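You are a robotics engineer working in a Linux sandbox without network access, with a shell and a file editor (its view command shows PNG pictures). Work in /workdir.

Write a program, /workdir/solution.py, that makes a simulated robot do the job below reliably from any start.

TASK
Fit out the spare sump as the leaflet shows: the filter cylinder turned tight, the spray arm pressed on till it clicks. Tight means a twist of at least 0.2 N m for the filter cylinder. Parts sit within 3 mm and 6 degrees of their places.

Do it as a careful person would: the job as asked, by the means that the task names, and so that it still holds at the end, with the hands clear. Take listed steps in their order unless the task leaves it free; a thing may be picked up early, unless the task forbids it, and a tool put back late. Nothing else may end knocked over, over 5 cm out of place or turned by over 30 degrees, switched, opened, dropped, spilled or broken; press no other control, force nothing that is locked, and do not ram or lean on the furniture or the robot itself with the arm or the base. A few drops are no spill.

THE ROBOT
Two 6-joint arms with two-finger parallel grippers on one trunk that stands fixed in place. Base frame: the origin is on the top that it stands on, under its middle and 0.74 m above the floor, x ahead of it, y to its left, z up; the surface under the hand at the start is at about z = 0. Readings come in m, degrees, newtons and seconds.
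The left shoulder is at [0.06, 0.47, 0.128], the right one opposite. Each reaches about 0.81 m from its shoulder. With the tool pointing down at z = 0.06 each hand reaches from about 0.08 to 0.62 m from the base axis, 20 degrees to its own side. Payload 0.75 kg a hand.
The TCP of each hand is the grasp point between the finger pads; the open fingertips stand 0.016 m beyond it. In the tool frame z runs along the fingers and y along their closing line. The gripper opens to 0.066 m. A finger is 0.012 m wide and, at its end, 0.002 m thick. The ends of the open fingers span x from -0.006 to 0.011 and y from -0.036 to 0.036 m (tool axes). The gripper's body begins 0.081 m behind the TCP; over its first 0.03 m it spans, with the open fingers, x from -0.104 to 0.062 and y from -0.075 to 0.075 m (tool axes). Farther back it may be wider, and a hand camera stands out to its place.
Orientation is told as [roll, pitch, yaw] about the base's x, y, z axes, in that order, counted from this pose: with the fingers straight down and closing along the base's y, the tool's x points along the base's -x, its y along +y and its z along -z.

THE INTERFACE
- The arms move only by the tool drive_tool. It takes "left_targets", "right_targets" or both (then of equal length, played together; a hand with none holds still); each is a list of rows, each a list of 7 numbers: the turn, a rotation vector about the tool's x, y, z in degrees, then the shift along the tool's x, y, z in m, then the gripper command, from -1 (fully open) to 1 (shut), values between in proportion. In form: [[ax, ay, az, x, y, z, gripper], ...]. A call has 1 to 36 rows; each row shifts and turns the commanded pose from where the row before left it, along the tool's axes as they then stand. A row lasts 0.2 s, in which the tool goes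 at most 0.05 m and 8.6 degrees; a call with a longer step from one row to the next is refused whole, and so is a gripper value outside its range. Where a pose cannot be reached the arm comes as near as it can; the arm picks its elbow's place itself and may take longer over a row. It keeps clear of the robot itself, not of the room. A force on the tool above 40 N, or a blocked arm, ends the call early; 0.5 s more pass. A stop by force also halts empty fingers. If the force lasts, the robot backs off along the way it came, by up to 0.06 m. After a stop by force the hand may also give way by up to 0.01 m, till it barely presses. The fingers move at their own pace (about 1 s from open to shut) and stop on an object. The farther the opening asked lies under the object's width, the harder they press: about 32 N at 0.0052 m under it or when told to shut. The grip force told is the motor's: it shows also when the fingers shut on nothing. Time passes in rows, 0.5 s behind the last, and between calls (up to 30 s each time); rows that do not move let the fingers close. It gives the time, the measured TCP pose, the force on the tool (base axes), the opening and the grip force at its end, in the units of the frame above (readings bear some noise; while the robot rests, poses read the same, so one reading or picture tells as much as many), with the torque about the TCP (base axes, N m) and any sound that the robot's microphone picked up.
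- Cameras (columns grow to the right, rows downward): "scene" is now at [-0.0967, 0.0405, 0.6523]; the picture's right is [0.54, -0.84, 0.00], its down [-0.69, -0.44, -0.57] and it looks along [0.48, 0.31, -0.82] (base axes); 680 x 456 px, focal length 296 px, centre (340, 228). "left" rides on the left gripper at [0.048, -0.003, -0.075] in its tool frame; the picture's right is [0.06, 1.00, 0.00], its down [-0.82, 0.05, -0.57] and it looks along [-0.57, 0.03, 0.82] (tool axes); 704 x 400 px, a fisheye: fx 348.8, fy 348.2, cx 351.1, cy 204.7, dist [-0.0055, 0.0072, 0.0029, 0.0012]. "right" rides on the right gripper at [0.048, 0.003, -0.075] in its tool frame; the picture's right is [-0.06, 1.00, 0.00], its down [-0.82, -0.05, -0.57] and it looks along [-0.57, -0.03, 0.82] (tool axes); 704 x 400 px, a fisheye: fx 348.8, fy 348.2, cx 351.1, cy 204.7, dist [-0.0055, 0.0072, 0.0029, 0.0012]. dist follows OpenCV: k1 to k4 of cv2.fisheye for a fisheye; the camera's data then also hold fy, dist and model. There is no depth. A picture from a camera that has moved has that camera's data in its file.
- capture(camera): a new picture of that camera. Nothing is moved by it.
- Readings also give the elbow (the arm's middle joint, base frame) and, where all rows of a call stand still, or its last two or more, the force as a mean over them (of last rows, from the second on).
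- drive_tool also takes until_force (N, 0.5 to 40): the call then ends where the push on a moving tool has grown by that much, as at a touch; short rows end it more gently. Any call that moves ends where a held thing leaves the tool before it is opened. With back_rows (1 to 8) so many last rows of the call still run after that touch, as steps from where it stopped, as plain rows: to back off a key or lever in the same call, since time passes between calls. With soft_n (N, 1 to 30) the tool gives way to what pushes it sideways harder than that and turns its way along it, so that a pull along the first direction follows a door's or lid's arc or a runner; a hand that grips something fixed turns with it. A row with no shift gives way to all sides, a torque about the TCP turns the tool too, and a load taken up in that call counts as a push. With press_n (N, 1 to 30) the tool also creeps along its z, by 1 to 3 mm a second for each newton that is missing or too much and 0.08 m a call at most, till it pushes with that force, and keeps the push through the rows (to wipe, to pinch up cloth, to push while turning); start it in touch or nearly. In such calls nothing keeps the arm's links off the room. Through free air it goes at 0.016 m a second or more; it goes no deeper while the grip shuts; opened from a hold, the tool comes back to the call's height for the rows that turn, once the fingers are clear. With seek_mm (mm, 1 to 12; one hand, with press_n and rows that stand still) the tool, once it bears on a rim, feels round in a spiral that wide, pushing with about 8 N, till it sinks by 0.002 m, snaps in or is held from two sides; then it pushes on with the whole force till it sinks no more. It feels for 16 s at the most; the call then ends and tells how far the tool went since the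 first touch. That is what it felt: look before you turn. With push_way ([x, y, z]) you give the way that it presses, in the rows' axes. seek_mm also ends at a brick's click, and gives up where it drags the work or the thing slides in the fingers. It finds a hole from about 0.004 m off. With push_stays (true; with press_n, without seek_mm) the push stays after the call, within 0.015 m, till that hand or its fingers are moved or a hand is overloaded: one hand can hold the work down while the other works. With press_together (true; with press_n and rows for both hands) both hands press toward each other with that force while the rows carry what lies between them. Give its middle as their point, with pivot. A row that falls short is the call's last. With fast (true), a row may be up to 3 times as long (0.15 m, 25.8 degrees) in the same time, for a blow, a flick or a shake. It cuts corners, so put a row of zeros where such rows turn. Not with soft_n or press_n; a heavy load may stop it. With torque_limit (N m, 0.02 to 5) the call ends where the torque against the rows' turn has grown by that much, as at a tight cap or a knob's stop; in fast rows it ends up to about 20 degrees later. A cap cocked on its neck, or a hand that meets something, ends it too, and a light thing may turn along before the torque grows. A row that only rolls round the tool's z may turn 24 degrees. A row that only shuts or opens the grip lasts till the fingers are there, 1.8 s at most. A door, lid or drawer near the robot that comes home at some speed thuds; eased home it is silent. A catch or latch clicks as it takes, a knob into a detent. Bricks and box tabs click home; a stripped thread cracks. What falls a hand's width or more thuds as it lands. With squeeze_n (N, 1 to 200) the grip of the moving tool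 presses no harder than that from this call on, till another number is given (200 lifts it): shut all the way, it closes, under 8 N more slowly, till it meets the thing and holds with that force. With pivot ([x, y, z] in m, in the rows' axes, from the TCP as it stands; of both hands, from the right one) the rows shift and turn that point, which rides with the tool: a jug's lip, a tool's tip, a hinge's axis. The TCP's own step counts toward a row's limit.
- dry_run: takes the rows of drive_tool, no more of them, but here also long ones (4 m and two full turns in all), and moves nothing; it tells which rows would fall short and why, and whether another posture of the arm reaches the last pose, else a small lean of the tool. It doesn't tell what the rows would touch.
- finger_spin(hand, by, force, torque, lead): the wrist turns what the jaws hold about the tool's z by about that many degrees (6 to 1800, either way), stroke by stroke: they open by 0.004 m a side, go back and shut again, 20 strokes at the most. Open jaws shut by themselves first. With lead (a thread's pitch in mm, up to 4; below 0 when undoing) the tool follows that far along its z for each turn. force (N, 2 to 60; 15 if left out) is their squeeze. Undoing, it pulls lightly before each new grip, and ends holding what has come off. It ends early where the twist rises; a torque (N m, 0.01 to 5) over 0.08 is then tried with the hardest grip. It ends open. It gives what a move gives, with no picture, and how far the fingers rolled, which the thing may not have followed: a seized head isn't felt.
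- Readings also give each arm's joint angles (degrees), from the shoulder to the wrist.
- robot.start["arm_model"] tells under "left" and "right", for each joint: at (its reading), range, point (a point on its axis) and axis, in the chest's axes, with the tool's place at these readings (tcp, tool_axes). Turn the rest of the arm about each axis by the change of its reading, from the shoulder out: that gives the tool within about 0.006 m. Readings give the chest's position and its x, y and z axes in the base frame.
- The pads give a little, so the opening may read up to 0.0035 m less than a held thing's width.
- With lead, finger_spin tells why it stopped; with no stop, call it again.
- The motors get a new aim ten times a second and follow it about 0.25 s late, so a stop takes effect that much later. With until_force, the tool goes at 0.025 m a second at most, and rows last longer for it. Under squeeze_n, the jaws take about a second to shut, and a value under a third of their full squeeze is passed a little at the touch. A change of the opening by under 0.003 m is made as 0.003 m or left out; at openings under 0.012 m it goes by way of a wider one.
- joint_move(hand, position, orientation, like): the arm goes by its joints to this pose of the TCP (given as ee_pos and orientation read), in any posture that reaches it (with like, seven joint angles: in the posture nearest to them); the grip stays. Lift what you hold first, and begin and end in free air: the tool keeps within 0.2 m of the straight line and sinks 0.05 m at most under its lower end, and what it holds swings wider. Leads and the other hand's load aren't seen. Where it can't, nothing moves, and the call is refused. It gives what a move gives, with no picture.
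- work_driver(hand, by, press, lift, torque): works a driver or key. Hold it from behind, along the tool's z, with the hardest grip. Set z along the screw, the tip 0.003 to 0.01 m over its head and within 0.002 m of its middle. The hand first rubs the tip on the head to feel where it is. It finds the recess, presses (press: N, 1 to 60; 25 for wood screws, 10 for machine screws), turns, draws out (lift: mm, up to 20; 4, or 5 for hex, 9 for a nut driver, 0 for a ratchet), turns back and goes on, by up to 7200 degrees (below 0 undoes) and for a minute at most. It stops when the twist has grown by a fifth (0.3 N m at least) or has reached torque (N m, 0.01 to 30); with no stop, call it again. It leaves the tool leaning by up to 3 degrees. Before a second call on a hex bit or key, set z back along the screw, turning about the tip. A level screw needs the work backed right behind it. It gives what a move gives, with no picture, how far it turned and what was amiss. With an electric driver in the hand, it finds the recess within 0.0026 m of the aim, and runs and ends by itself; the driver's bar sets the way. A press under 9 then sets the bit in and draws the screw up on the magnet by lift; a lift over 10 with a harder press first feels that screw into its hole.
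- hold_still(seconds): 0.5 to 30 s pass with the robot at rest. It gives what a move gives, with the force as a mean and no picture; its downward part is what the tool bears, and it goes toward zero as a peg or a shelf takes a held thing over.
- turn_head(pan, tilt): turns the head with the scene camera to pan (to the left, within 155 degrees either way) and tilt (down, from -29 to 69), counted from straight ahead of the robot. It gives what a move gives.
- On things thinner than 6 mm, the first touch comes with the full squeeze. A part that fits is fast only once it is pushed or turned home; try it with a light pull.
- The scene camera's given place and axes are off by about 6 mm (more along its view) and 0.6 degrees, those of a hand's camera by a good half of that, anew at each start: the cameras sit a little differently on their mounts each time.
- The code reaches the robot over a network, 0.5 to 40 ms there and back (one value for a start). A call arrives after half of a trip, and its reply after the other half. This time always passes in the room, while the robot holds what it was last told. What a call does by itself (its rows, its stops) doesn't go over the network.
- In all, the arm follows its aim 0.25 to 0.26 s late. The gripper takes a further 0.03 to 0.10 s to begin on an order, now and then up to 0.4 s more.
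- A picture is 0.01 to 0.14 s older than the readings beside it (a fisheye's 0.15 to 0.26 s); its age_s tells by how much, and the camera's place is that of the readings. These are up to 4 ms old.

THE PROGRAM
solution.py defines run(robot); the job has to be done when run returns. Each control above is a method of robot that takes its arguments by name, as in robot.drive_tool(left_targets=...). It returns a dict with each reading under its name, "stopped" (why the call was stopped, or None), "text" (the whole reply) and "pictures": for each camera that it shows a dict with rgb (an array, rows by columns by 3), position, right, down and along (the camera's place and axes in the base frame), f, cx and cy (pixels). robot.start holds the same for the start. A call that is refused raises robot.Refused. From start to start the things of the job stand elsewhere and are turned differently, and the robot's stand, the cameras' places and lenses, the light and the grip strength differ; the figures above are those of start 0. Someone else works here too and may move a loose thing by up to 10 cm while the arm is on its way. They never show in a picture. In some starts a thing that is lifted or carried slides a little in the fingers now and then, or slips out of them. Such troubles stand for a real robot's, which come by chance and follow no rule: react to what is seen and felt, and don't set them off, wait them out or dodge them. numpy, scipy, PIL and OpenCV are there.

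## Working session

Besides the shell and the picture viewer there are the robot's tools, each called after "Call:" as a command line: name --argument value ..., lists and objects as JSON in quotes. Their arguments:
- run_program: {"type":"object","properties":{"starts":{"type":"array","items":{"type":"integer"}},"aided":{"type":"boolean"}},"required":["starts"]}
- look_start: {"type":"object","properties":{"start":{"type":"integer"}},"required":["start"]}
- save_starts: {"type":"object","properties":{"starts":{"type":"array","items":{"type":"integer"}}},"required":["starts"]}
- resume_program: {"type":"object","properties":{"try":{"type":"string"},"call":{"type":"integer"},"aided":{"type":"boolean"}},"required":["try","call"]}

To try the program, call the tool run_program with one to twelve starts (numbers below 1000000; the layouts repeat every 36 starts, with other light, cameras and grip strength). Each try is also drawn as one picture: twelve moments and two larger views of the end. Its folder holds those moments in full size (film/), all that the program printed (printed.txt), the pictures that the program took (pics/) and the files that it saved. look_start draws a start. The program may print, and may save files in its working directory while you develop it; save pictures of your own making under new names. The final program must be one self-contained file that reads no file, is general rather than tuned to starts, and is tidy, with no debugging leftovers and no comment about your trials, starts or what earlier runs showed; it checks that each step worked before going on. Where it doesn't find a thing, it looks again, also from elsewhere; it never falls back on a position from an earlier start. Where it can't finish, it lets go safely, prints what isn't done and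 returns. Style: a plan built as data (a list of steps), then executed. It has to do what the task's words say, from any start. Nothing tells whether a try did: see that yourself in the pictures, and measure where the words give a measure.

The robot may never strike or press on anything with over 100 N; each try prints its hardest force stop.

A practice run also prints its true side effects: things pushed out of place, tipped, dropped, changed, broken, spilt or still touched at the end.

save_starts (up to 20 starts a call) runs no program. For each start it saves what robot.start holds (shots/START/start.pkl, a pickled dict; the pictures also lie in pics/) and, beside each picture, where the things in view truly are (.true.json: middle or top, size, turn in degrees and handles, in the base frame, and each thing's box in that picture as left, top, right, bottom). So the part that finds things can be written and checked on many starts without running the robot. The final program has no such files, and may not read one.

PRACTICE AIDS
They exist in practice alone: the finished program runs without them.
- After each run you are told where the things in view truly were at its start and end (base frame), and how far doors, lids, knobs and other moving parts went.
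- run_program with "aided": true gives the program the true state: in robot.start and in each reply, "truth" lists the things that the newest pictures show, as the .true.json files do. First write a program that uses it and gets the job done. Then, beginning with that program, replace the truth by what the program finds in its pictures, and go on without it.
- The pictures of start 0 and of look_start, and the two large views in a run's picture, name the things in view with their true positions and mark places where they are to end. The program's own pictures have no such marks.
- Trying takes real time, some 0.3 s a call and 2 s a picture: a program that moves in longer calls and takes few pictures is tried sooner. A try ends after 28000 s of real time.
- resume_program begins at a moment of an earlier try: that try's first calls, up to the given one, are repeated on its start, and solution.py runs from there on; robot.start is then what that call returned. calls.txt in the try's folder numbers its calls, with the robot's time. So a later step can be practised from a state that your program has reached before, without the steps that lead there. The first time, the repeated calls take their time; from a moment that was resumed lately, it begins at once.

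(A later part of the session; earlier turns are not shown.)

```bash
cd /workdir && cat src/a_head.py src/d_kin.py src/e_arm.py
```

```text
"""Fit out the spare sump: screen, filter cylinder, strainer basket, bearing ring, spray arm.

The head camera finds the parts roughly. The hand cameras then fit edge models of the parts,
which gives their place relative to the fingers and also calibrates the arms' joint readings.
Lengths are in metres, angles in radians, and a pose is a 4 x 4 matrix in the base frame.
"""
import re
from contextlib import suppress
from dataclasses import dataclass
from functools import reduce
from typing import Callable

import cv2
import numpy as np
from scipy.ndimage import map_coordinates, maximum_filter
from scipy.spatial import cKDTree
from scipy.spatial.transform import Rotation

DEG = np.pi / 180
UP = np.array([0.0, 0.0, 1.0])
ON_TABLE = np.eye(6)[:, [0, 1, 5]]    # the nudges that keep a thing resting as it does


class Trouble(Exception):
    """A step did not work as it should."""


# ---------------------------------------------------------------- poses

def turn(vector):
    return Rotation.from_rotvec(vector).as_matrix()


def turn_vector(matrix):
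    return Rotation.from_matrix(matrix).as_rotvec()


def pose(place=(0, 0, 0), axes=None):
    out = np.eye(4)
    out[:3, 3] = place
    if axes is not None:
        out[:3, :3] = axes
    return out


def upright(x, y, z=0.0, yaw=0.0):
    return pose((x, y, z), turn(UP * yaw))


def squared(axes):
    u, _, v = np.linalg.svd(axes)
    return u @ v


def inverse(t):
    return pose(-t[:3, :3].T @ t[:3, 3], t[:3, :3].T)


def carry(t, points):
    return np.asarray(points) @ t[:3, :3].T + t[:3, 3]


def nudged(t, step):
    """The pose shifted by step[:3] and turned in place by step[3:], in base axes."""
    return pose(t[:3, 3] + step[:3], turn(step[3:]) @ t[:3, :3])


def raised(t, height):
    return pose(t[:3, 3] + UP * height, t[:3, :3])


def backed(tool, distance):
    return tool @ pose((0, 0, -distance))


def offset(start, end):
    """The step for which nudged(start, step) is end."""
    return np.r_[end[:3, 3] - start[:3, 3], turn_vector(end[:3, :3] @ start[:3, :3].T)]


def slid(start, end):
    """The pose nearest to the end that sliding on the table leads to from the start."""
    axes = end[:3, :3] @ start[:3, :3].T
    yaw = np.arctan2(axes[1, 0] - axes[0, 1], axes[0, 0] + axes[1, 1])
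    return nudged(start, ON_TABLE @ np.r_[end[:2, 3] - start[:2, 3], yaw])


def shifted_nudge(lever):
    """The matrix that turns a nudge of a body into that of a point riding on it at this lever."""
    out = np.eye(6)
    out[:3, 3:] = np.cross(np.eye(3), lever).T
    return out


def spread(*deviations):
    return np.diag(np.square(deviations))


def yaw_of(t):
    return np.arctan2(t[1, 0], t[0, 0])


def bearing(start, end):
    return np.arctan2(end[1] - start[1], end[0] - start[0])


def lean_of(t):
    return np.arccos(np.clip(t[2, 2], -1, 1))


def toppled(t):
    return lean_of(t) > 60 * DEG


def wrapped(angle, period=2 * np.pi):
    return (angle + period / 2) % period - period / 2


def length(vector):
    return np.linalg.norm(vector, axis=-1)


def unit(vector):
    return vector / (length(vector)[..., None] + 1e-12)


def grid(*axes):
    return np.stack(np.meshgrid(*axes, indexing="ij"), -1).reshape(-1, len(axes))


def span(half, step):
    count = int(np.ceil(half / step - 1e-9))
    return np.arange(-count, count + 1) * step


def yawings(half, step):
    """Turns about the vertical, as rotation vectors."""
    return UP * span(half, step)[:, None]


def block(*sides, step=0.015):
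    """Points all through a box, given its (low, high) along each axis."""
    return grid(*(np.linspace(low, high, int(np.ceil((high - low) / step)) + 1)
                  for low, high in sides))
# ---------------------------------------------------------------- the arms' geometry

MOVING_JOINTS = [0, 1, 3, 4, 5, 6]
ELBOW = 2
TOOL_DOWN = np.diag([-1.0, 1.0, -1.0])
EASY_POSTURE = np.array([0, 10, 75, 0, 95, 0]) * DEG
LONGEST_REACH = 0.597    # from the shoulder to the wrist, with the elbow still bent
WRIST_BEHIND = 0.2


def hand_axes(yaw, tilt=0.0):
    """Fingers down, turned about the vertical, then tipped forward about their closing line."""
    return turn(UP * yaw) @ TOOL_DOWN @ turn((0, -tilt, 0))


class Linkage:
    """Forward and inverse kinematics of one arm."""

    def __init__(self, start, side):
        model = start["arm_model"][side]
        chest = pose(start["chest position"], np.array(start["chest axes"]).T)
        self.home = np.radians(model["at"])[MOVING_JOINTS]
        self.limits = np.radians(model["range"])[MOVING_JOINTS]
        self.points = carry(chest, np.array(model["point"])[MOVING_JOINTS])
        self.axes = unit(np.array(model["axis"])[MOVING_JOINTS] @ chest[:3, :3].T)
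        self.tool = chest @ pose(model["tcp"], squared(np.array(model["tool_axes"]).T))
        self.shoulder = self.points[1]

    def forward(self, joints):
        """The tool's pose, its nudge for a turn of each joint, and where the joints are."""
        link, links = np.eye(4), []
        for point, turned in zip(self.points, turn(self.axes * (joints - self.home)[:, None])):
            links.append(link)
            link = link @ pose(point - turned @ point, turned)
        tool, links = link @ self.tool, np.array(links)
        axes = (links[:, :3, :3] @ self.axes[..., None])[..., 0]
        points = (links[:, :3, :3] @ self.points[..., None])[..., 0] + links[:, :3, 3]
        return tool, np.c_[np.cross(axes, tool[:3, 3] - points), axes].T, points

    def solve(self, target, joints):
        """The joint angles near the given ones that reach the target, or None."""
        for _ in range(25):
            tool, slope, _ = self.forward(joints)
            miss = offset(tool, target)
            if length(miss) < 1e-5:
                return joints
            step = slope.T @ np.linalg.solve(slope @ slope.T + 1e-5 * np.eye(6), miss)
            joints = joints + step * min(1, 0.5 / abs(step).max())
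        return None

    def posture(self, target):
        """The elbow-up joint angles that reach the target well within their ranges, or None."""
        wrist = backed(target, WRIST_BEHIND)[:3, 3]
        if length(wrist - self.shoulder) > LONGEST_REACH:
            return None
        joints = EASY_POSTURE.copy()
        joints[0] = bearing(self.shoulder, wrist) * self.axes[0, 2]
        tool, slope, _ = self.forward(joints)
        joints[5] = offset(tool, target)[3:] @ slope[3:, 5]
        joints = self.solve(target, joints)
        if joints is None:
            return None
        joints = wrapped(joints)
        spare = np.minimum(joints - self.limits[:, 0], self.limits[:, 1] - joints)
        return joints if spare.min() > 8 * DEG and joints[ELBOW] > 25 * DEG else None
# ---------------------------------------------------------------- moving an arm

WIDEST = 0.066
SHUT = 0.0
JITTER = np.array([0.05, 0.05, 0.08, 0.1, 0.1, 0.2]) * DEG
SLACK_DOUBT = np.array([1.2, 1.2, 1.2, 2.5, 2.0, 2.0]) * DEG
MODEL_DOUBT = spread(*[0.0013] * 3, *[0.4 * DEG] * 3)
IMPLAUSIBLE = 5.0 ** 2    # standard deviations, squared
PAD_MIDDLE = (0.003, 0, 0.008)
STRAINED = 22.0
TOUCH = 4.5    # newtons beyond the joints' friction


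@dataclass
class Load:
    """What the fingers hold."""
    shape: Shape
    place: np.ndarray    # in the tool frame
    width: float


class Arm:
    """One arm with its gripper and camera. Poses are true ones, as well as they are known.

    The joints stand off their readings by a slack. It is estimated, together with the sump's
    place as this arm sees it, by a Kalman filter that every fitted picture feeds.
    """

    def __init__(self, robot, side):
        self.robot, self.side = robot, side
        self.linkage = Linkage(robot.start, side)
        self.slack = np.zeros(6)
        self.sump = None
        self.doubt = spread(*SLACK_DOUBT, 0.015, 0.015, 5 * DEG)
        self.heading = np.zeros(6)
        self.opening = WIDEST
        self.load = None
        self.mounts = []
        self.drags = [1.5] * 5    # upward forces that were read on the way down through free air
        self.heard_click = False
        self.take_reading(robot.start)
        self.aim = self.told_tool    # the commanded pose

    def take_reading(self, reply):
        told = {key[len(self.side) + 1:]: value for key, value in reply.items()
                if key.startswith(self.side)}
        axes = Rotation.from_euler("xyz", told["orientation"], degrees=True).as_matrix()
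        self.told_tool = pose(told["ee_pos"], axes @ TOOL_DOWN)
        joints = np.radians(told["joint angles"])[MOVING_JOINTS]
        finer = self.linkage.solve(self.told_tool, joints)
        self.told_joints = joints if finer is None else finer
        self.gap = told["finger_gap"]
        self.force, self.torque = np.array(told["ft_force"]), np.array(told["torque"])
        self.reply = reply
        self.heard_click |= bool(re.search(r"heard:.*(snap|click)", reply["text"]))

    @property
    def joints(self):
        return self.told_joints + self.slack

    @property
    def tool(self):
        return self.linkage.forward(self.joints)[0]

    def drive(self, steps, **options):
        """Play these steps, each a pose relative to the one before."""
        grip = float(np.clip(1 - 2 * self.opening / WIDEST, -1, 1))
        rows = [[*np.degrees(turn_vector(step[:3, :3])).tolist(), *step[:3, 3].tolist(), grip]
                for step in steps]
        self.aim = reduce(np.matmul, steps, self.aim)
        for first in range(0, len(rows), 36):
            targets = {self.side + "_targets": rows[first:first + 36]}
            self.take_reading(self.robot.drive_tool(**targets, **options))
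            if self.reply["stopped"]:
                self.aim, self.heading = self.told_tool, np.zeros(6)
                break
        self.check_load()
        if self.reply["stopped"] and not options:
            raise Trouble(f"the {self.side} arm was stopped ({self.reply['stopped']})")

    def check_load(self):
        if self.load is not None and self.gap < self.load.width - 0.005:
            name, self.load = self.load.shape.name, None
            raise Trouble(f"the {name} slipped out of the fingers")

    def follow(self, path):
        """Go through these close-set postures, each joint's aim leading it by its stiction."""
        joints = self.joints
        reach = length(self.tool[:2, 3] - self.linkage.shoulder[:2])
        stiction = np.array([0.26, 0.04 + 1.2 * reach, 0.28, 0.08, 0.12, 0.24]) * DEG
        aims = []
        for ahead in (joints, *path):
            moving = abs(ahead - joints) > JITTER
            self.heading, joints = np.where(moving, np.sign(ahead - joints), self.heading), ahead
            aims.append(self.linkage.forward(joints - self.slack + self.heading * stiction)[0])
        self.drive([inverse(before) @ after for before, after in zip(aims, aims[1:])])

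    def move(self, target, stride=0.02):
        """Take the tool to the target along a straight line."""
        start, path = self.tool, [self.joints]
        way = offset(start, target)
        count = max(length(way[:3]) / stride, length(way[3:]) / min(6 * DEG, 5 * stride))
        for share in np.linspace(0, 1, int(count) + 2)[1:]:
            path.append(self.linkage.solve(nudged(start, share * way), path[-1]))
            if path[-1] is None:
                raise Trouble(f"the {self.side} arm can't reach that far")
        self.follow(path[1:])

    def lift(self, height):
        """Raise the tool, drawing it in as far as the arm's reach asks for."""
        goal = raised(self.tool, height)
        *outward, rise = backed(goal, WRIST_BEHIND)[:3, 3] - self.linkage.shoulder
        beyond = max(0.0, length(outward) - np.sqrt(LONGEST_REACH ** 2 - rise ** 2))
        self.move(pose(-beyond * unit(np.r_[outward, 0])) @ goal, 0.01)

    def sweep(self, postures):
        """Close-set postures along straight lines in joint space, from the present one on."""
        path = [self.joints]
        for goal in postures:
            slope = self.linkage.forward((path[-1] + goal) / 2)[1] * (goal - path[-1])
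            count = max(length(slope[:3].sum(1)) / 0.025, length(slope[3:].sum(1)) / (5.5 * DEG),
                        abs(goal - path[-1]).max() / (5.5 * DEG))
            path.extend(np.linspace(path[-1], goal, int(count) + 2)[1:])
        return path[1:]

    def settle(self, target, within=0.0007):
        """Correct the hand's pose until the readings say that it has arrived."""
        def miss():
            way = offset(self.tool, target)
            return max(length(way[:2]), abs(way[2]) / 2, length(way[3:]) / 15)

        unstrained = self.aim
        for _ in range(8):
            if miss() > within and length(self.force) < STRAINED:
                self.move(target, 0.01)
        if miss() > 0.004 or (miss() > within and length(self.force) > STRAINED):
            self.go_back(unstrained)
            raise Trouble(f"something is in the {self.side} hand's way")

    def lower(self, line, floor, step=0.004, leeway=0.0):
        """Go down this pose's vertical to the floor; True if the hand bears on something first.

        leeway: how far it lets itself be led off the line.
        """
        for _ in range(int((self.tool[2, 3] - floor) / step * 2) + 4):
            aside = (self.tool[:3, 3] - line[:3, 3]) * (1, 1, 0)
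            target = pose(aside * min(1.0, leeway / (length(aside) + 1e-9))) @ line
            target[2, 3] = max(self.tool[2, 3] - step, floor - 0.001)
            self.move(target, 0.002)
            if self.force[2] > np.median(self.drags[-9:]) + TOUCH or length(self.force) > STRAINED:
                return True
            self.drags.append(self.force[2])
            if self.tool[2, 3] < floor:
                return False
        return True

    def go_back(self, aim):
        """Return to a pose that was commanded before, which also takes all strain off the arm."""
        way = offset(np.eye(4), inverse(self.aim) @ aim)
        count = int(max(length(way[:3]) / 0.005, length(way[3:]) / (3 * DEG))) + 1
        poses = [nudged(np.eye(4), way * share) for share in np.linspace(0, 1, count + 1)]
        before = self.joints
        self.drive([inverse(first) @ second for first, second in zip(poses, poses[1:])])
        moved = self.joints - before
        self.heading = np.sign(moved) * (abs(moved) > JITTER)

    def set_opening(self, opening):
        self.opening = opening
        self.drive([np.eye(4)] * 3)

    def release(self):
        """Open the fingers just clear of what they hold; gives the pose at which it is left."""
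        load, self.load = self.load, None
        place = self.tool @ load.place
        self.set_opening(min(WIDEST, load.width + 0.012))
        return place

    def room_taken(self, joints, gap, load):
        """Points on the hand, its load and the forearm at this posture, with their radii."""
        tool, _, axles = self.linkage.forward(joints)
        points = [HAND_POINTS, finger_points(gap)]
        if load is not None:
            points.append(carry(load.place, load.shape.corners))
        points = carry(tool, np.concatenate(points))
        forearm = np.linspace(axles[ELBOW], axles[4], 12)[4:]
        return np.r_[points, forearm], np.r_[np.zeros(len(points)), [FOREARM_RADIUS] * len(forearm)]

    def picture(self):
        """A view from the hand's camera, taken at rest."""
        self.take_reading(self.robot.hold_still(seconds=0.5))
        self.check_load()
        view = View(self.robot.capture(camera=self.side)["pictures"][self.side])
        if self.load is None and len(self.mounts) < 4:
            self.find_mount(view)
        view.camera = self.tool @ self.mount
        for piece in FINGER_PIECES:
            for way in (1, -1):
                view.cover(carry(self.tool, (piece + (0, self.gap / 2, 0)) * (1, way, 1)), 4)
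        return view

    def find_mount(self, view):
        """Note where the camera truly sits on the hand, from how it sees the open fingers."""
        fingers = finger_shape(self.gap)
        place, _ = view.search(fingers, self.told_tool, 0.012, 0.018)[0]
        fit = view.refine(fingers, place, spread(*[0.005] * 3, *[0.35 * DEG] * 3),
                          expected=self.told_tool)
        if fit.good:
            self.mounts.append(inverse(fit.pose) @ view.camera)
        elif not self.mounts:
            raise Trouble(f"the {self.side} camera doesn't show the fingers")

    @property
    def mount(self):
        first = self.mounts[0]
        return nudged(first, np.median([offset(first, mount) for mount in self.mounts], 0))

    def sighting(self, place, fixed):
        """How the seen pose of a thing depends on the filter's state, and its covariance."""
        tool, slope, _ = self.linkage.forward(self.joints)
        lever = shifted_nudge(place[:3, 3] - tool[:3, 3])
        link = np.c_[-lever @ slope, ON_TABLE * fixed]
        doubt = link @ self.doubt @ link.T + lever @ MODEL_DOUBT @ lever.T
        if not fixed:
            doubt += ON_TABLE @ spread(0.02, 0.02, 0.3) @ ON_TABLE.T
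        return link, doubt

    def learn(self, view, fit, expected, fixed):
        """Feed a fit to the filter; gives the fitted pose as the corrected arm sees it."""
        link, doubt = self.sighting(expected, fixed)
        gain = self.doubt @ link.T @ np.linalg.inv(doubt)
        left_over = np.linalg.inv(fit.information + np.linalg.inv(doubt))
        change = gain @ offset(expected, fit.pose)
        self.doubt = self.doubt - gain @ (doubt - left_over) @ gain.T
        self.slack = self.slack + change[:6]
        if self.sump is not None:
            self.sump = nudged(self.sump, ON_TABLE @ change[6:])
        seen = inverse(view.camera) @ fit.pose
        view.camera = self.tool @ self.mount
        return view.camera @ seen

    def locate(self, view, shape, guess, reach, others, turns=UNTURNED):
        """The pose of the sump or of a thing that rests on the table near the guess, or None."""
        fixed = shape is SUMP
        blur = np.sqrt(self.sighting(guess, fixed)[1][2, 2])
        depth, fits = 2 * blur * (blur > 0.003), []
        for start, _ in view.search(shape, guess, reach, depth, turns, others)[:5]:
            expected = guess if fixed else slid(guess, start)
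            doubt = self.sighting(expected, fixed)[1]
            fits.append((view.refine(shape, start, doubt, others, expected), expected))
        fit, expected = max(fits, key=lambda item: item[0].count)
        way, doubt = offset(expected, fit.pose), self.sighting(expected, fixed)[1]
        if not fit.good or (not fixed and way @ np.linalg.solve(doubt, way) > IMPLAUSIBLE):
            return None
        place = self.learn(view, fit, expected, fixed)
        if not shape.period:
            place = place @ upright(0, 0, 0, -yaw_of(inverse(guess) @ place))
        return place

    def measure_load(self, view, others):
        """Where the load sits in the tool frame, as far as it can slide between flat pads."""
        shape, tool = self.load.shape, self.tool
        expected = tool @ self.load.place
        lever = expected[:3, 3] - carry(tool, PAD_MIDDLE)
        to_base = shifted_nudge(lever) @ np.kron(np.eye(2), tool[:3, :3])
        doubt = to_base @ spread(0.003, 0.0005, 0.003, 0.5 * DEG, 6 * DEG, DEG) @ to_base.T
        swings = tool[:3, 1] * span(30 * DEG, 5 * DEG)[:, None]
        rivals = view.search(shape, expected, 0.016, 0.006, swings, others)
        seen = view.confirm(shape, expected, rivals, doubt, others)
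        return None if seen is None else inverse(tool) @ seen
```

```bash
cd /workdir && cat src/f_survey.py src/g_plan.py
```

```text
# ---------------------------------------------------------------- the bench

CELL, TILE = 0.004, 0.08
MAP_X, MAP_Y = np.arange(-0.1, 0.85, CELL), np.arange(-0.9, 0.9, CELL)
TILES = grid(np.arange(0.06, 0.72, TILE), span(0.72, TILE), [0.0])
DISH_TILES = grid((-TILE / 2, TILE / 2), (-TILE / 2, TILE / 2), [DISH_FLOOR + 0.002])


def best_apart(found, apart):
    """Of these (pose, score) pairs the best at each place, the very best first."""
    kept = []
    for place, score in sorted(found, key=lambda item: -item[1]):
        if all(length(place[:2, 3] - other[:2, 3]) > apart for other, _ in kept):
            kept.append((place, score))
    return kept


def comb(view, shape, tiles, rests, others):
    """The poses on these tiles at which the shape's edges match, with their scores."""
    def turns(place):
        return yawings(8 * DEG, 2 * DEG) if shape is LEAFLET else shape.headings(place, 20 * DEG)

    def in_view(place):
        shown, in_all = (len(view.shown_edges(shape, place, around)[0]) for around in (others, []))
        return min(1.0, 0.5 + shown / in_all)

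    rough = [view.search(shape, pose(tile) @ rest, TILE / 2, turns=turns(rest))[0]
             for tile in tiles for rest in rests]
    fine = [view.search(shape, place, 0.006, turns=turns(place) / 10, others=others)[0]
            for place, _ in best_apart(rough, 0.01)[:16]]
    fine = [(place, score * in_view(place)) for place, score in fine]
    return best_apart(fine, max(0.02, shape.radius))


class Survey:
    """One picture from the head: where the table is bare and where things may be."""

    def __init__(self, picture):
        self.view = View(picture)
        red, green, blue = cv2.split(np.log(cv2.GaussianBlur(self.view.rgb, (0, 0), 0.8) + 4))
        tints = np.dstack([red - blue, red - 2 * green + blue, green])
        middle = grid(np.arange(0.05, 0.5, 0.01), span(0.35, 0.01), [0])
        wood = np.median(tints[self.view.index(self.view.project(middle))], 0)
        warmth, redness, light = np.moveaxis(tints - wood, 2, 0)
        self.bare = (warmth > -0.17) & (warmth < 0.5) & (abs(redness) < 0.2) & (light > -1.1)

    def sample(self, mask, points):
        return (mask & self.view.usable)[self.view.index(self.view.project(points))]

    def find(self, shape, others, fallen=False):
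        """The shape's likely poses with their scores; if it has fallen, also odd ones."""
        if shape in (SUMP, SCREEN, SPRAY_ARM):
            turns = yawings(4 * DEG, DEG) if shape is SPRAY_ARM else yawings(np.pi, 6 * DEG)
            return best_apart([self.view.search(shape, place, 0.012, turns=turns, others=others)[0]
                               for place in self.blobs(shape)], 0.03)
        patch = grid(span(TILE, CELL), span(TILE, CELL), [0.0])
        bareness = np.array([self.sample(self.bare, tile + patch).mean() for tile in TILES])
        tiles = list(TILES[(bareness > 0.05) & (bareness < 0.999)])
        if fallen:
            tiles += list(carry(dict(others)[SUMP], DISH_TILES))
        return comb(self.view, shape, tiles, shape.rests if fallen else shape.rests[:1], others)

    def blobs(self, shape):
        """The poses at which a large shape's outline best fits something that isn't table."""
        height = {SUMP: DISH_FLOOR, SCREEN: 0.001, SPRAY_ARM: 0.012}[shape]
        taken = self.sample(~self.bare, grid(MAP_X, MAP_Y, [height])).reshape(len(MAP_X), -1)
        steps = span(shape.radius + 0.02, CELL)
        yaws = np.arange(0, np.pi, 5 * DEG) if shape is SPRAY_ARM else [0.0]
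        scores = []
        for yaw in yaws:
            distance = shape.distance(upright(0, 0, 0, yaw), grid(steps, steps, [height]))
            inside, beside = distance <= 0, abs(distance - 0.009) < 0.006
            outline = (inside / inside.sum() - beside / beside.sum()).reshape(len(steps), -1)
            scores.append(cv2.filter2D(taken.astype(np.float32), -1, outline))
        best = np.max(scores, 0)
        peaks = np.argwhere(best == maximum_filter(best, 9))
        return [upright(MAP_X[i], MAP_Y[j], 0, yaws[np.argmax([score[i, j] for score in scores])])
                for i, j in peaks[np.argsort(-best[tuple(peaks.T)])[:10]]]

    def clutter(self, things):
        """Points that whatever is neither table nor one of these things might take up."""
        known = np.zeros(self.bare.shape, np.uint8)
        for shape, place in things:
            pixels = self.view.project(carry(place, shape.corners)).round().astype(np.int32)
            cv2.fillConvexPoly(known, cv2.convexHull(pixels), 1)
        unknown = (~self.bare & (cv2.dilate(known, np.ones((9, 9))) == 0)).astype(np.uint8)
        unknown = cv2.morphologyEx(unknown, cv2.MORPH_OPEN, np.ones((3, 3)))
        unknown = cv2.morphologyEx(unknown, cv2.MORPH_CLOSE, np.ones((9, 9))) > 0
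        columns = grid(MAP_X[::2], MAP_Y[::2], np.arange(0.0, 0.2, 0.01)).reshape(-1, 20, 3)
        return columns[np.cumprod(self.sample(unknown, columns), 1) > 0]


class Bench:
    """What is known to stand where, kept in line with what the working hand last saw."""

    def __init__(self):
        self.leaflets = []
        self.places = {}
        self.fitted = []
        self.empty_spots = []    # (shape, x and y in the survey) where a hand found nothing
        self.clutter = None
        self.shift = np.zeros(3)

    def things(self, without=None):
        return ([(LEAFLET, place) for place in self.leaflets]
                + [(shape, place) for shape, place in self.places.items() if shape is not without])

    def update(self, survey):
        """Find the leaflets, the sump and the loose parts in a picture from the head."""
        survey.view.camera[:3, 3] += self.shift
        self.leaflets = [place for place, score in survey.find(LEAFLET, []) if score > 0.5]
        self.places = {shape: place for shape, place in self.places.items()
                       if shape is SUMP or shape in self.fitted}
        for shape in (SUMP, SCREEN, SPRAY_ARM, CYLINDER, BASKET, RING):
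            for fallen, least in ((False, 0.7), (True, 0.55)):
                if shape not in self.places and (shape is SUMP or SUMP in self.places):
                    self.choose(shape, survey.find(shape, self.things(), fallen), least)
        self.clutter = cKDTree(survey.clutter(self.things()) - self.shift)

    def choose(self, shape, found, least):
        """Note the likeliest of these (pose, score) pairs, if it is likely enough."""
        def merit(place, score):
            far = 0.0 if shape is SUMP else length(place[:2, 3] - self.places[SUMP][:2, 3])
            tried = sum(length(place[:3, 3] - self.shift - spot) < 0.03
                        for other, spot in self.empty_spots if other is shape)
            middle = carry(place, [UP * shape.height / 2])
            inside = any(other.distance(spot, middle) < 0.004 for other, spot in self.things())
            return score - 0.5 * max(0.0, far - 0.3) - 0.15 * tried - inside

        best = max(found, key=lambda item: merit(*item), default=None)
        if best is not None and merit(*best) > least:
            self.places[shape] = best[0]

    def found_at(self, shape, place):
        """Note a pose that a hand saw. A small difference is the hand's, so all else goes along."""
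        step = (place[:3, 3] - self.places[shape][:3, 3]) * (1, 1, 0)
        if shape is not SUMP:
            step *= min(1.0, 0.02 / (length(step) + 1e-9))
        self.shift = self.shift + step
        self.leaflets = [pose(step) @ leaflet for leaflet in self.leaflets]
        self.places = {other: pose(step) @ before for other, before in self.places.items()}
        self.places[shape] = place

    def missed_at(self, shape):
        self.empty_spots.append((shape, self.places.pop(shape)[:3, 3] - self.shift))

    def distances(self, points, without=None):
        """How far each point is from the nearest thing, up to 0.1 m."""
        nearest = self.clutter.query(points - self.shift, distance_upper_bound=0.1)[0].clip(max=0.1)
        for shape, place in self.things(without):
            close = length(points[:, :2] - place[:2, 3]) < shape.radius + 0.1
            if close.any():
                nearest[close] = np.minimum(nearest[close], shape.distance(place, points[close]))
        return nearest

    def crowding(self, arm, joints, gap, without=None, load=None):
        """A cost that grows steeply as the arm at this posture comes near anything."""
        points, radii = arm.room_taken(joints, gap, load)
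        may_go_low = np.arange(len(points)) >= len(HAND_POINTS)
        over_table = points[:, 2] + 0.025 * may_go_low
        clear = np.minimum(self.distances(points, without), over_table) - radii
        return 4 * np.exp(-np.sort(clear)[:8] / 0.006).mean()
# ---------------------------------------------------------------- choosing grasps and ways

ALL_ROUND = np.arange(-180, 180, 15) * DEG
TILTS = np.array([0, 6, -6, 12, -12, 20, -20, 30, -30, 38, -38, 45, -45, 52]) * DEG
STAND_OFFS = (0.10, 0.05, 0.025)    # from how far a part is looked at before it is taken
SHIFT_COST = 2.5                    # for putting a part down elsewhere and taking it anew
RIGHTING_COST = 12.0                # for each further move that it takes to stand it upright
RETRY_COST = 4.0                    # for a hold like one that has failed
STEEP = 25 * DEG                    # a hand tilted this far doesn't set a part in
HOPELESS = 60.0


@dataclass
class Grip:
    """A pair of faces by which a part can be held."""
    middle: tuple
    width: float
    opening: float
    yaws: np.ndarray = None    # of the hand, in the part's frame; any if None
    cost: float = 0.0
    sets_in: bool = True       # whether the part can go into its seat in this grip


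@dataclass
class Part:
    shape: Shape
    seat: np.ndarray    # where it belongs, in the sump's frame
    clear: float        # the height of its foot at which it passes over its guide
    mouths: tuple       # the heights of its foot at the edges that it can catch on
    grips: list
    play: float = 0.003    # how far above its seat it may come to rest when it is set in


@dataclass
class Hold:
    """One way of taking a part."""
    arm: Arm
    grip: Grip
    tool: np.ndarray    # in the part's frame
    cost: float

    def load(self, shape):
        return Load(shape, inverse(self.tool), self.grip.width)

    def is_like(self, other):
        return (self.arm is other.arm and self.grip is other.grip
                and length(offset(self.tool, other.tool)[3:]) < 25 * DEG)


def either_way(*degrees):
    return np.radians([yaw + half for yaw in degrees for half in (0, 180)])


PARTS = {part.shape: part for part in (
    Part(SCREEN, upright(0, 0, DISH_FLOOR), SPINDLE_TOP, (SHOULDER, RIM_TOP),
         [Grip((SPINDLE_X, 0, 0.013), 0.0456, 0.064)]),
    Part(CYLINDER, upright(BORE_X, 0, 0.024), RIM_TOP, (DISH_FLOOR + 0.002,),
         [Grip((0, 0, 0.059), 0.056, WIDEST),
          Grip((0, 0, 0.005), 0.0505, WIDEST, cost=1.0, sets_in=False)], play=0.006),
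    Part(BASKET, upright(BORE_X, 0, 0.055), 0.092, (0.092,),
         [Grip((0, 0, 0.051), 0.0106, 0.03, either_way(0)),
          Grip((0, 0, 0.051), 0.039, 0.056, either_way(90), cost=1.0),
          Grip((0, 0, 0.0395), 0.051, WIDEST, cost=1.5, sets_in=False)]),
    Part(RING, upright(SPINDLE_X, 0, SHOULDER), SPINDLE_TOP, (SPINDLE_TOP,),
         [Grip((0, 0, 0.010), 0.0365, 0.054)]),
    Part(SPRAY_ARM, upright(SPINDLE_X, 0, 0.128), SPINDLE_TOP, (SPINDLE_TOP,),
         [Grip((0, 0, 0.012), 0.0483, 0.062, either_way(-20, -10, 0, 10, 20)),
          Grip((0, 0, 0.0245), 0.0483, 0.062, either_way(45, 60, 75, 90, 105, 120, 135), cost=1.0)],
         play=0.008),
)}


def tilt_of(tool):
    return lean_of(tool @ pose(axes=TOOL_DOWN))


def tilt_cost(tool):
    return (tilt_of(tool) / (20 * DEG)) ** 2


def ways_to_grip(grip, place):
    """The hand's poses in the part's frame; a toppled part is gripped with level fingertips."""
    yaws, level = ALL_ROUND if grip.yaws is None else grip.yaws, np.eye(3)
    if toppled(place):
        level = place[:3, :3].T @ turn(UP * bearing((0, 0), place[:2, 2]))
        if grip.yaws is not None:
            return []
        if place[2, 2] > -0.9:
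            yaws = either_way(0)
    return [pose(grip.middle, level @ hand_axes(yaw, tilt)) @ inverse(pose(PAD_MIDDLE))
            for yaw, tilt in grid(yaws, TILTS)]


def resting(load):
    """The cost and the pose of the best way for a load to rest when it is put on the table."""
    shape, ways = load.shape, []
    for rank, rest in (*enumerate(shape.rests), (0.2, shape.leaning(shape.safe_lean))):
        for spin in either_way(0) - bearing((0, 0), load.place[1]):
            place = rest @ upright(0, 0, 0, spin)
            tool = place @ inverse(load.place)
            too_low = max(0.0, -headroom(tool, load.width))
            ways.append((RIGHTING_COST * (rank + too_low / 0.003) + tilt_cost(tool), place))
    return min(ways, key=lambda way: way[0])


class Planner:
    """Weighs poses by how far the arm must stretch and how near it comes to things."""

    def __init__(self, bench):
        self.bench = bench
        self.failed_holds = []

    def cost(self, arm, tools, gap, without):
        worst = 0.0
        for tool in tools:
            joints = arm.linkage.posture(tool)
            if joints is None:
                return np.inf
            stretch = (max(0.0, 55 * DEG - joints[ELBOW]) / (15 * DEG)) ** 2
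            worst = max(worst, stretch + self.bench.crowding(arm, joints, gap, without))
        return worst

    def holds(self, arm, shape):
        """The ways in which this arm can take the part, the easiest first."""
        place, holds = self.bench.places[shape], []
        caution = 3 if toppled(place) else 1    # a further move is better than a scrape
        for grip in PARTS[shape].grips:
            for tool in ways_to_grip(grip, place):
                if headroom(place @ tool, grip.opening) < 0:
                    continue
                hold = Hold(arm, grip, tool, grip.cost)
                approach = [backed(place @ tool, distance) for distance in (0, *STAND_OFFS[:2])]
                hold.cost += caution * self.cost(arm, approach, grip.opening, shape)
                if hold.cost < HOPELESS:
                    hold.cost += max(tilt_cost(place @ tool), resting(hold.load(shape))[0])
                    hold.cost += RETRY_COST * sum(map(hold.is_like, self.failed_holds))
                    holds.append(hold)
        return sorted(holds, key=lambda hold: hold.cost)

    def seating(self, arm, load):
        """The turn about the vertical with which the held part is best set in, and its cost."""
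        part = PARTS[load.shape]
        yaws = np.arange(0, 2 * np.pi, load.shape.period or 15 * DEG)
        costs = []
        for yaw in yaws:
            tool = self.bench.places[SUMP] @ part.seat @ upright(0, 0, 0, yaw) @ inverse(load.place)
            above = raised(tool, part.clear + 0.025 - part.seat[2, 3])
            costs.append(self.cost(arm, [above, raised(tool, 0.012), backed(tool, 0.06)],
                                   min(WIDEST, load.width + 0.012), load.shape))
        return yaws[np.argmin(costs)], min(costs)

    def choose_hold(self, shape, fitter, arms):
        """How to take the part, and whether it can go to its seat in that hold."""
        holds = self.holds(fitter, shape)
        best, least = None, HOPELESS
        for hold in holds if lean_of(self.bench.places[shape]) < 3 * DEG else []:
            if hold.cost < least and hold.grip.sets_in and tilt_of(hold.tool) < STEEP:
                cost = hold.cost + self.seating(fitter, hold.load(shape))[1] / 2
                if cost < least:
                    best, least = hold, cost
        if least > SHIFT_COST:
            holds += [hold for arm in arms if arm is not fitter for hold in self.holds(arm, shape)]
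            if not holds:
                raise Trouble(f"neither hand can get at the {shape.name}")
            easiest = min(holds, key=lambda hold: hold.cost)
            if easiest.cost + SHIFT_COST < least or best is None:
                return easiest, False
        return best, True

    def viewpoint(self, arm, tool):
        """A pose at or a little behind this one that leaves room for errors in the places."""
        steps = grid((0, 0.03, 0.06), (0, -0.04, 0.04), (0, -0.05, -0.1))
        costs = [self.cost(arm, [tool @ pose(step)], arm.opening, None) for step in steps]
        return tool @ pose(steps[np.argmin(costs + 3 * length(steps))])

    def free_spot(self, arm, load, fitter):
        """A pose on bare table where the arm can put its load and the fitter can take it."""
        shape, rest, now = load.shape, resting(load)[1], arm.tool
        outline = carry(rest, shape.corners)
        foot = np.concatenate([outline * (share, share, 0) + UP * 0.01 for share in (1, 0.5)])
        spots = []
        for x, y, yaw in grid(np.arange(0.1, 0.5, 0.02), span(0.48, 0.02), ALL_ROUND[::2]):
            spot = upright(x, y, 0, yaw)
            tool = spot @ rest @ inverse(load.place)
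            far = [length(point[:2, 3] - hand.linkage.shoulder[:2])
                   for point, hand in ((backed(tool, WRIST_BEHIND), arm), (tool, fitter))]
            if 0.2 < min(far) and max(far) < 0.6:
                way = length(tool[:2, 3] - now[:2, 3]) + 0.1 * length(tool[:3, 1] - now[:3, 1])
                stretch = (max(0.0, max(far) - 0.45) / 0.07) ** 2
                top_away = (spot @ rest)[:2, 2] @ unit((x, y) - fitter.linkage.shoulder[:2])
                spots.append((spot, 2 * way + stretch + top_away))
        best, least = None, HOPELESS
        for spot, cost in sorted(spots, key=lambda item: item[1]):
            place = spot @ rest
            if cost < least:
                cost += 20 * np.exp(-self.bench.distances(carry(spot, foot), shape).min() / 0.01)
            if cost < min(least, 10):
                tool = place @ inverse(load.place)
                cost += self.cost(arm, [tool, backed(tool, 0.06)], WIDEST, shape)
                if cost < least:
                    best, least = place, cost
        if best is None:
            raise Trouble(f"there is no free spot for the {shape.name}")
        return best

    def route(self, arm, goal):
        """Close-set postures that lead the hand and its load to the goal, clear of things."""
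        end = arm.linkage.posture(goal)
        if end is None:
            raise Trouble(f"the {arm.side} arm can't reach that far")
        without = arm.load and arm.load.shape
        gap = max(arm.gap, arm.opening)

        def crowding(path):
            return sum(self.bench.crowding(arm, joints, gap, without, arm.load) for joints in path)

        def via(tool, height, inward):
            step = unit((arm.linkage.shoulder - tool[:3, 3]) * (1, 1, 0)) * inward
            return arm.linkage.posture(pose(step) @ raised(tool, max(0, height - tool[2, 3])))

        enough = min(1.5 * crowding([arm.joints, end]), 1.0) + 0.3
        top = max(arm.tool[2, 3], goal[2, 3])
        detours = [(top + lift, *inward) for lift in (0.0, 0.04, 0.08, 0.13, 0.19)
                   for inward in ((0, 0), (0.1, 0), (0, 0.1), (0.1, 0.1), (0.2, 0.2))]
        best = arm.sweep([end])
        least = crowding(best)
        for height, first, second in sorted(detours, key=lambda way: 2 * way[0] + way[1] + way[2]):
            if least < enough:
                break
            postures = [via(arm.tool, height, first), via(goal, height, second), end]
            if all(joints is not None for joints in postures):
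                path = arm.sweep(postures)
                if (cost := crowding(path)) < least:
                    best, least = path, cost
        return best

    def stroke(self, arm, axis):
        """The hand's yaws, in the order of a clockwise turn, for the longest free stroke."""
        costs = np.array([self.cost(arm, [axis @ pose(axes=hand_axes(yaw))], WIDEST, CYLINDER)
                          for yaw in ALL_ROUND])
        runs = [(np.arange(0, -count, -1) + first) % len(costs)
                for first in range(len(costs)) for count in (4, 6, 8)]
        wrists = [[arm.linkage.posture(axis @ pose(axes=hand_axes(ALL_ROUND[i])))[5] for i in run]
                  if np.isfinite(costs[run]).all() else [0, np.pi] for run in runs]
        worth = [costs[run].max() - 0.2 * len(run) if abs(np.diff(wrist)).max() < 1 else np.inf
                 for run, wrist in zip(runs, wrists)]
        if min(worth) > HOPELESS:
            raise Trouble("there is no room to turn the filter cylinder")
        return ALL_ROUND[runs[np.argmin(worth)]]
```

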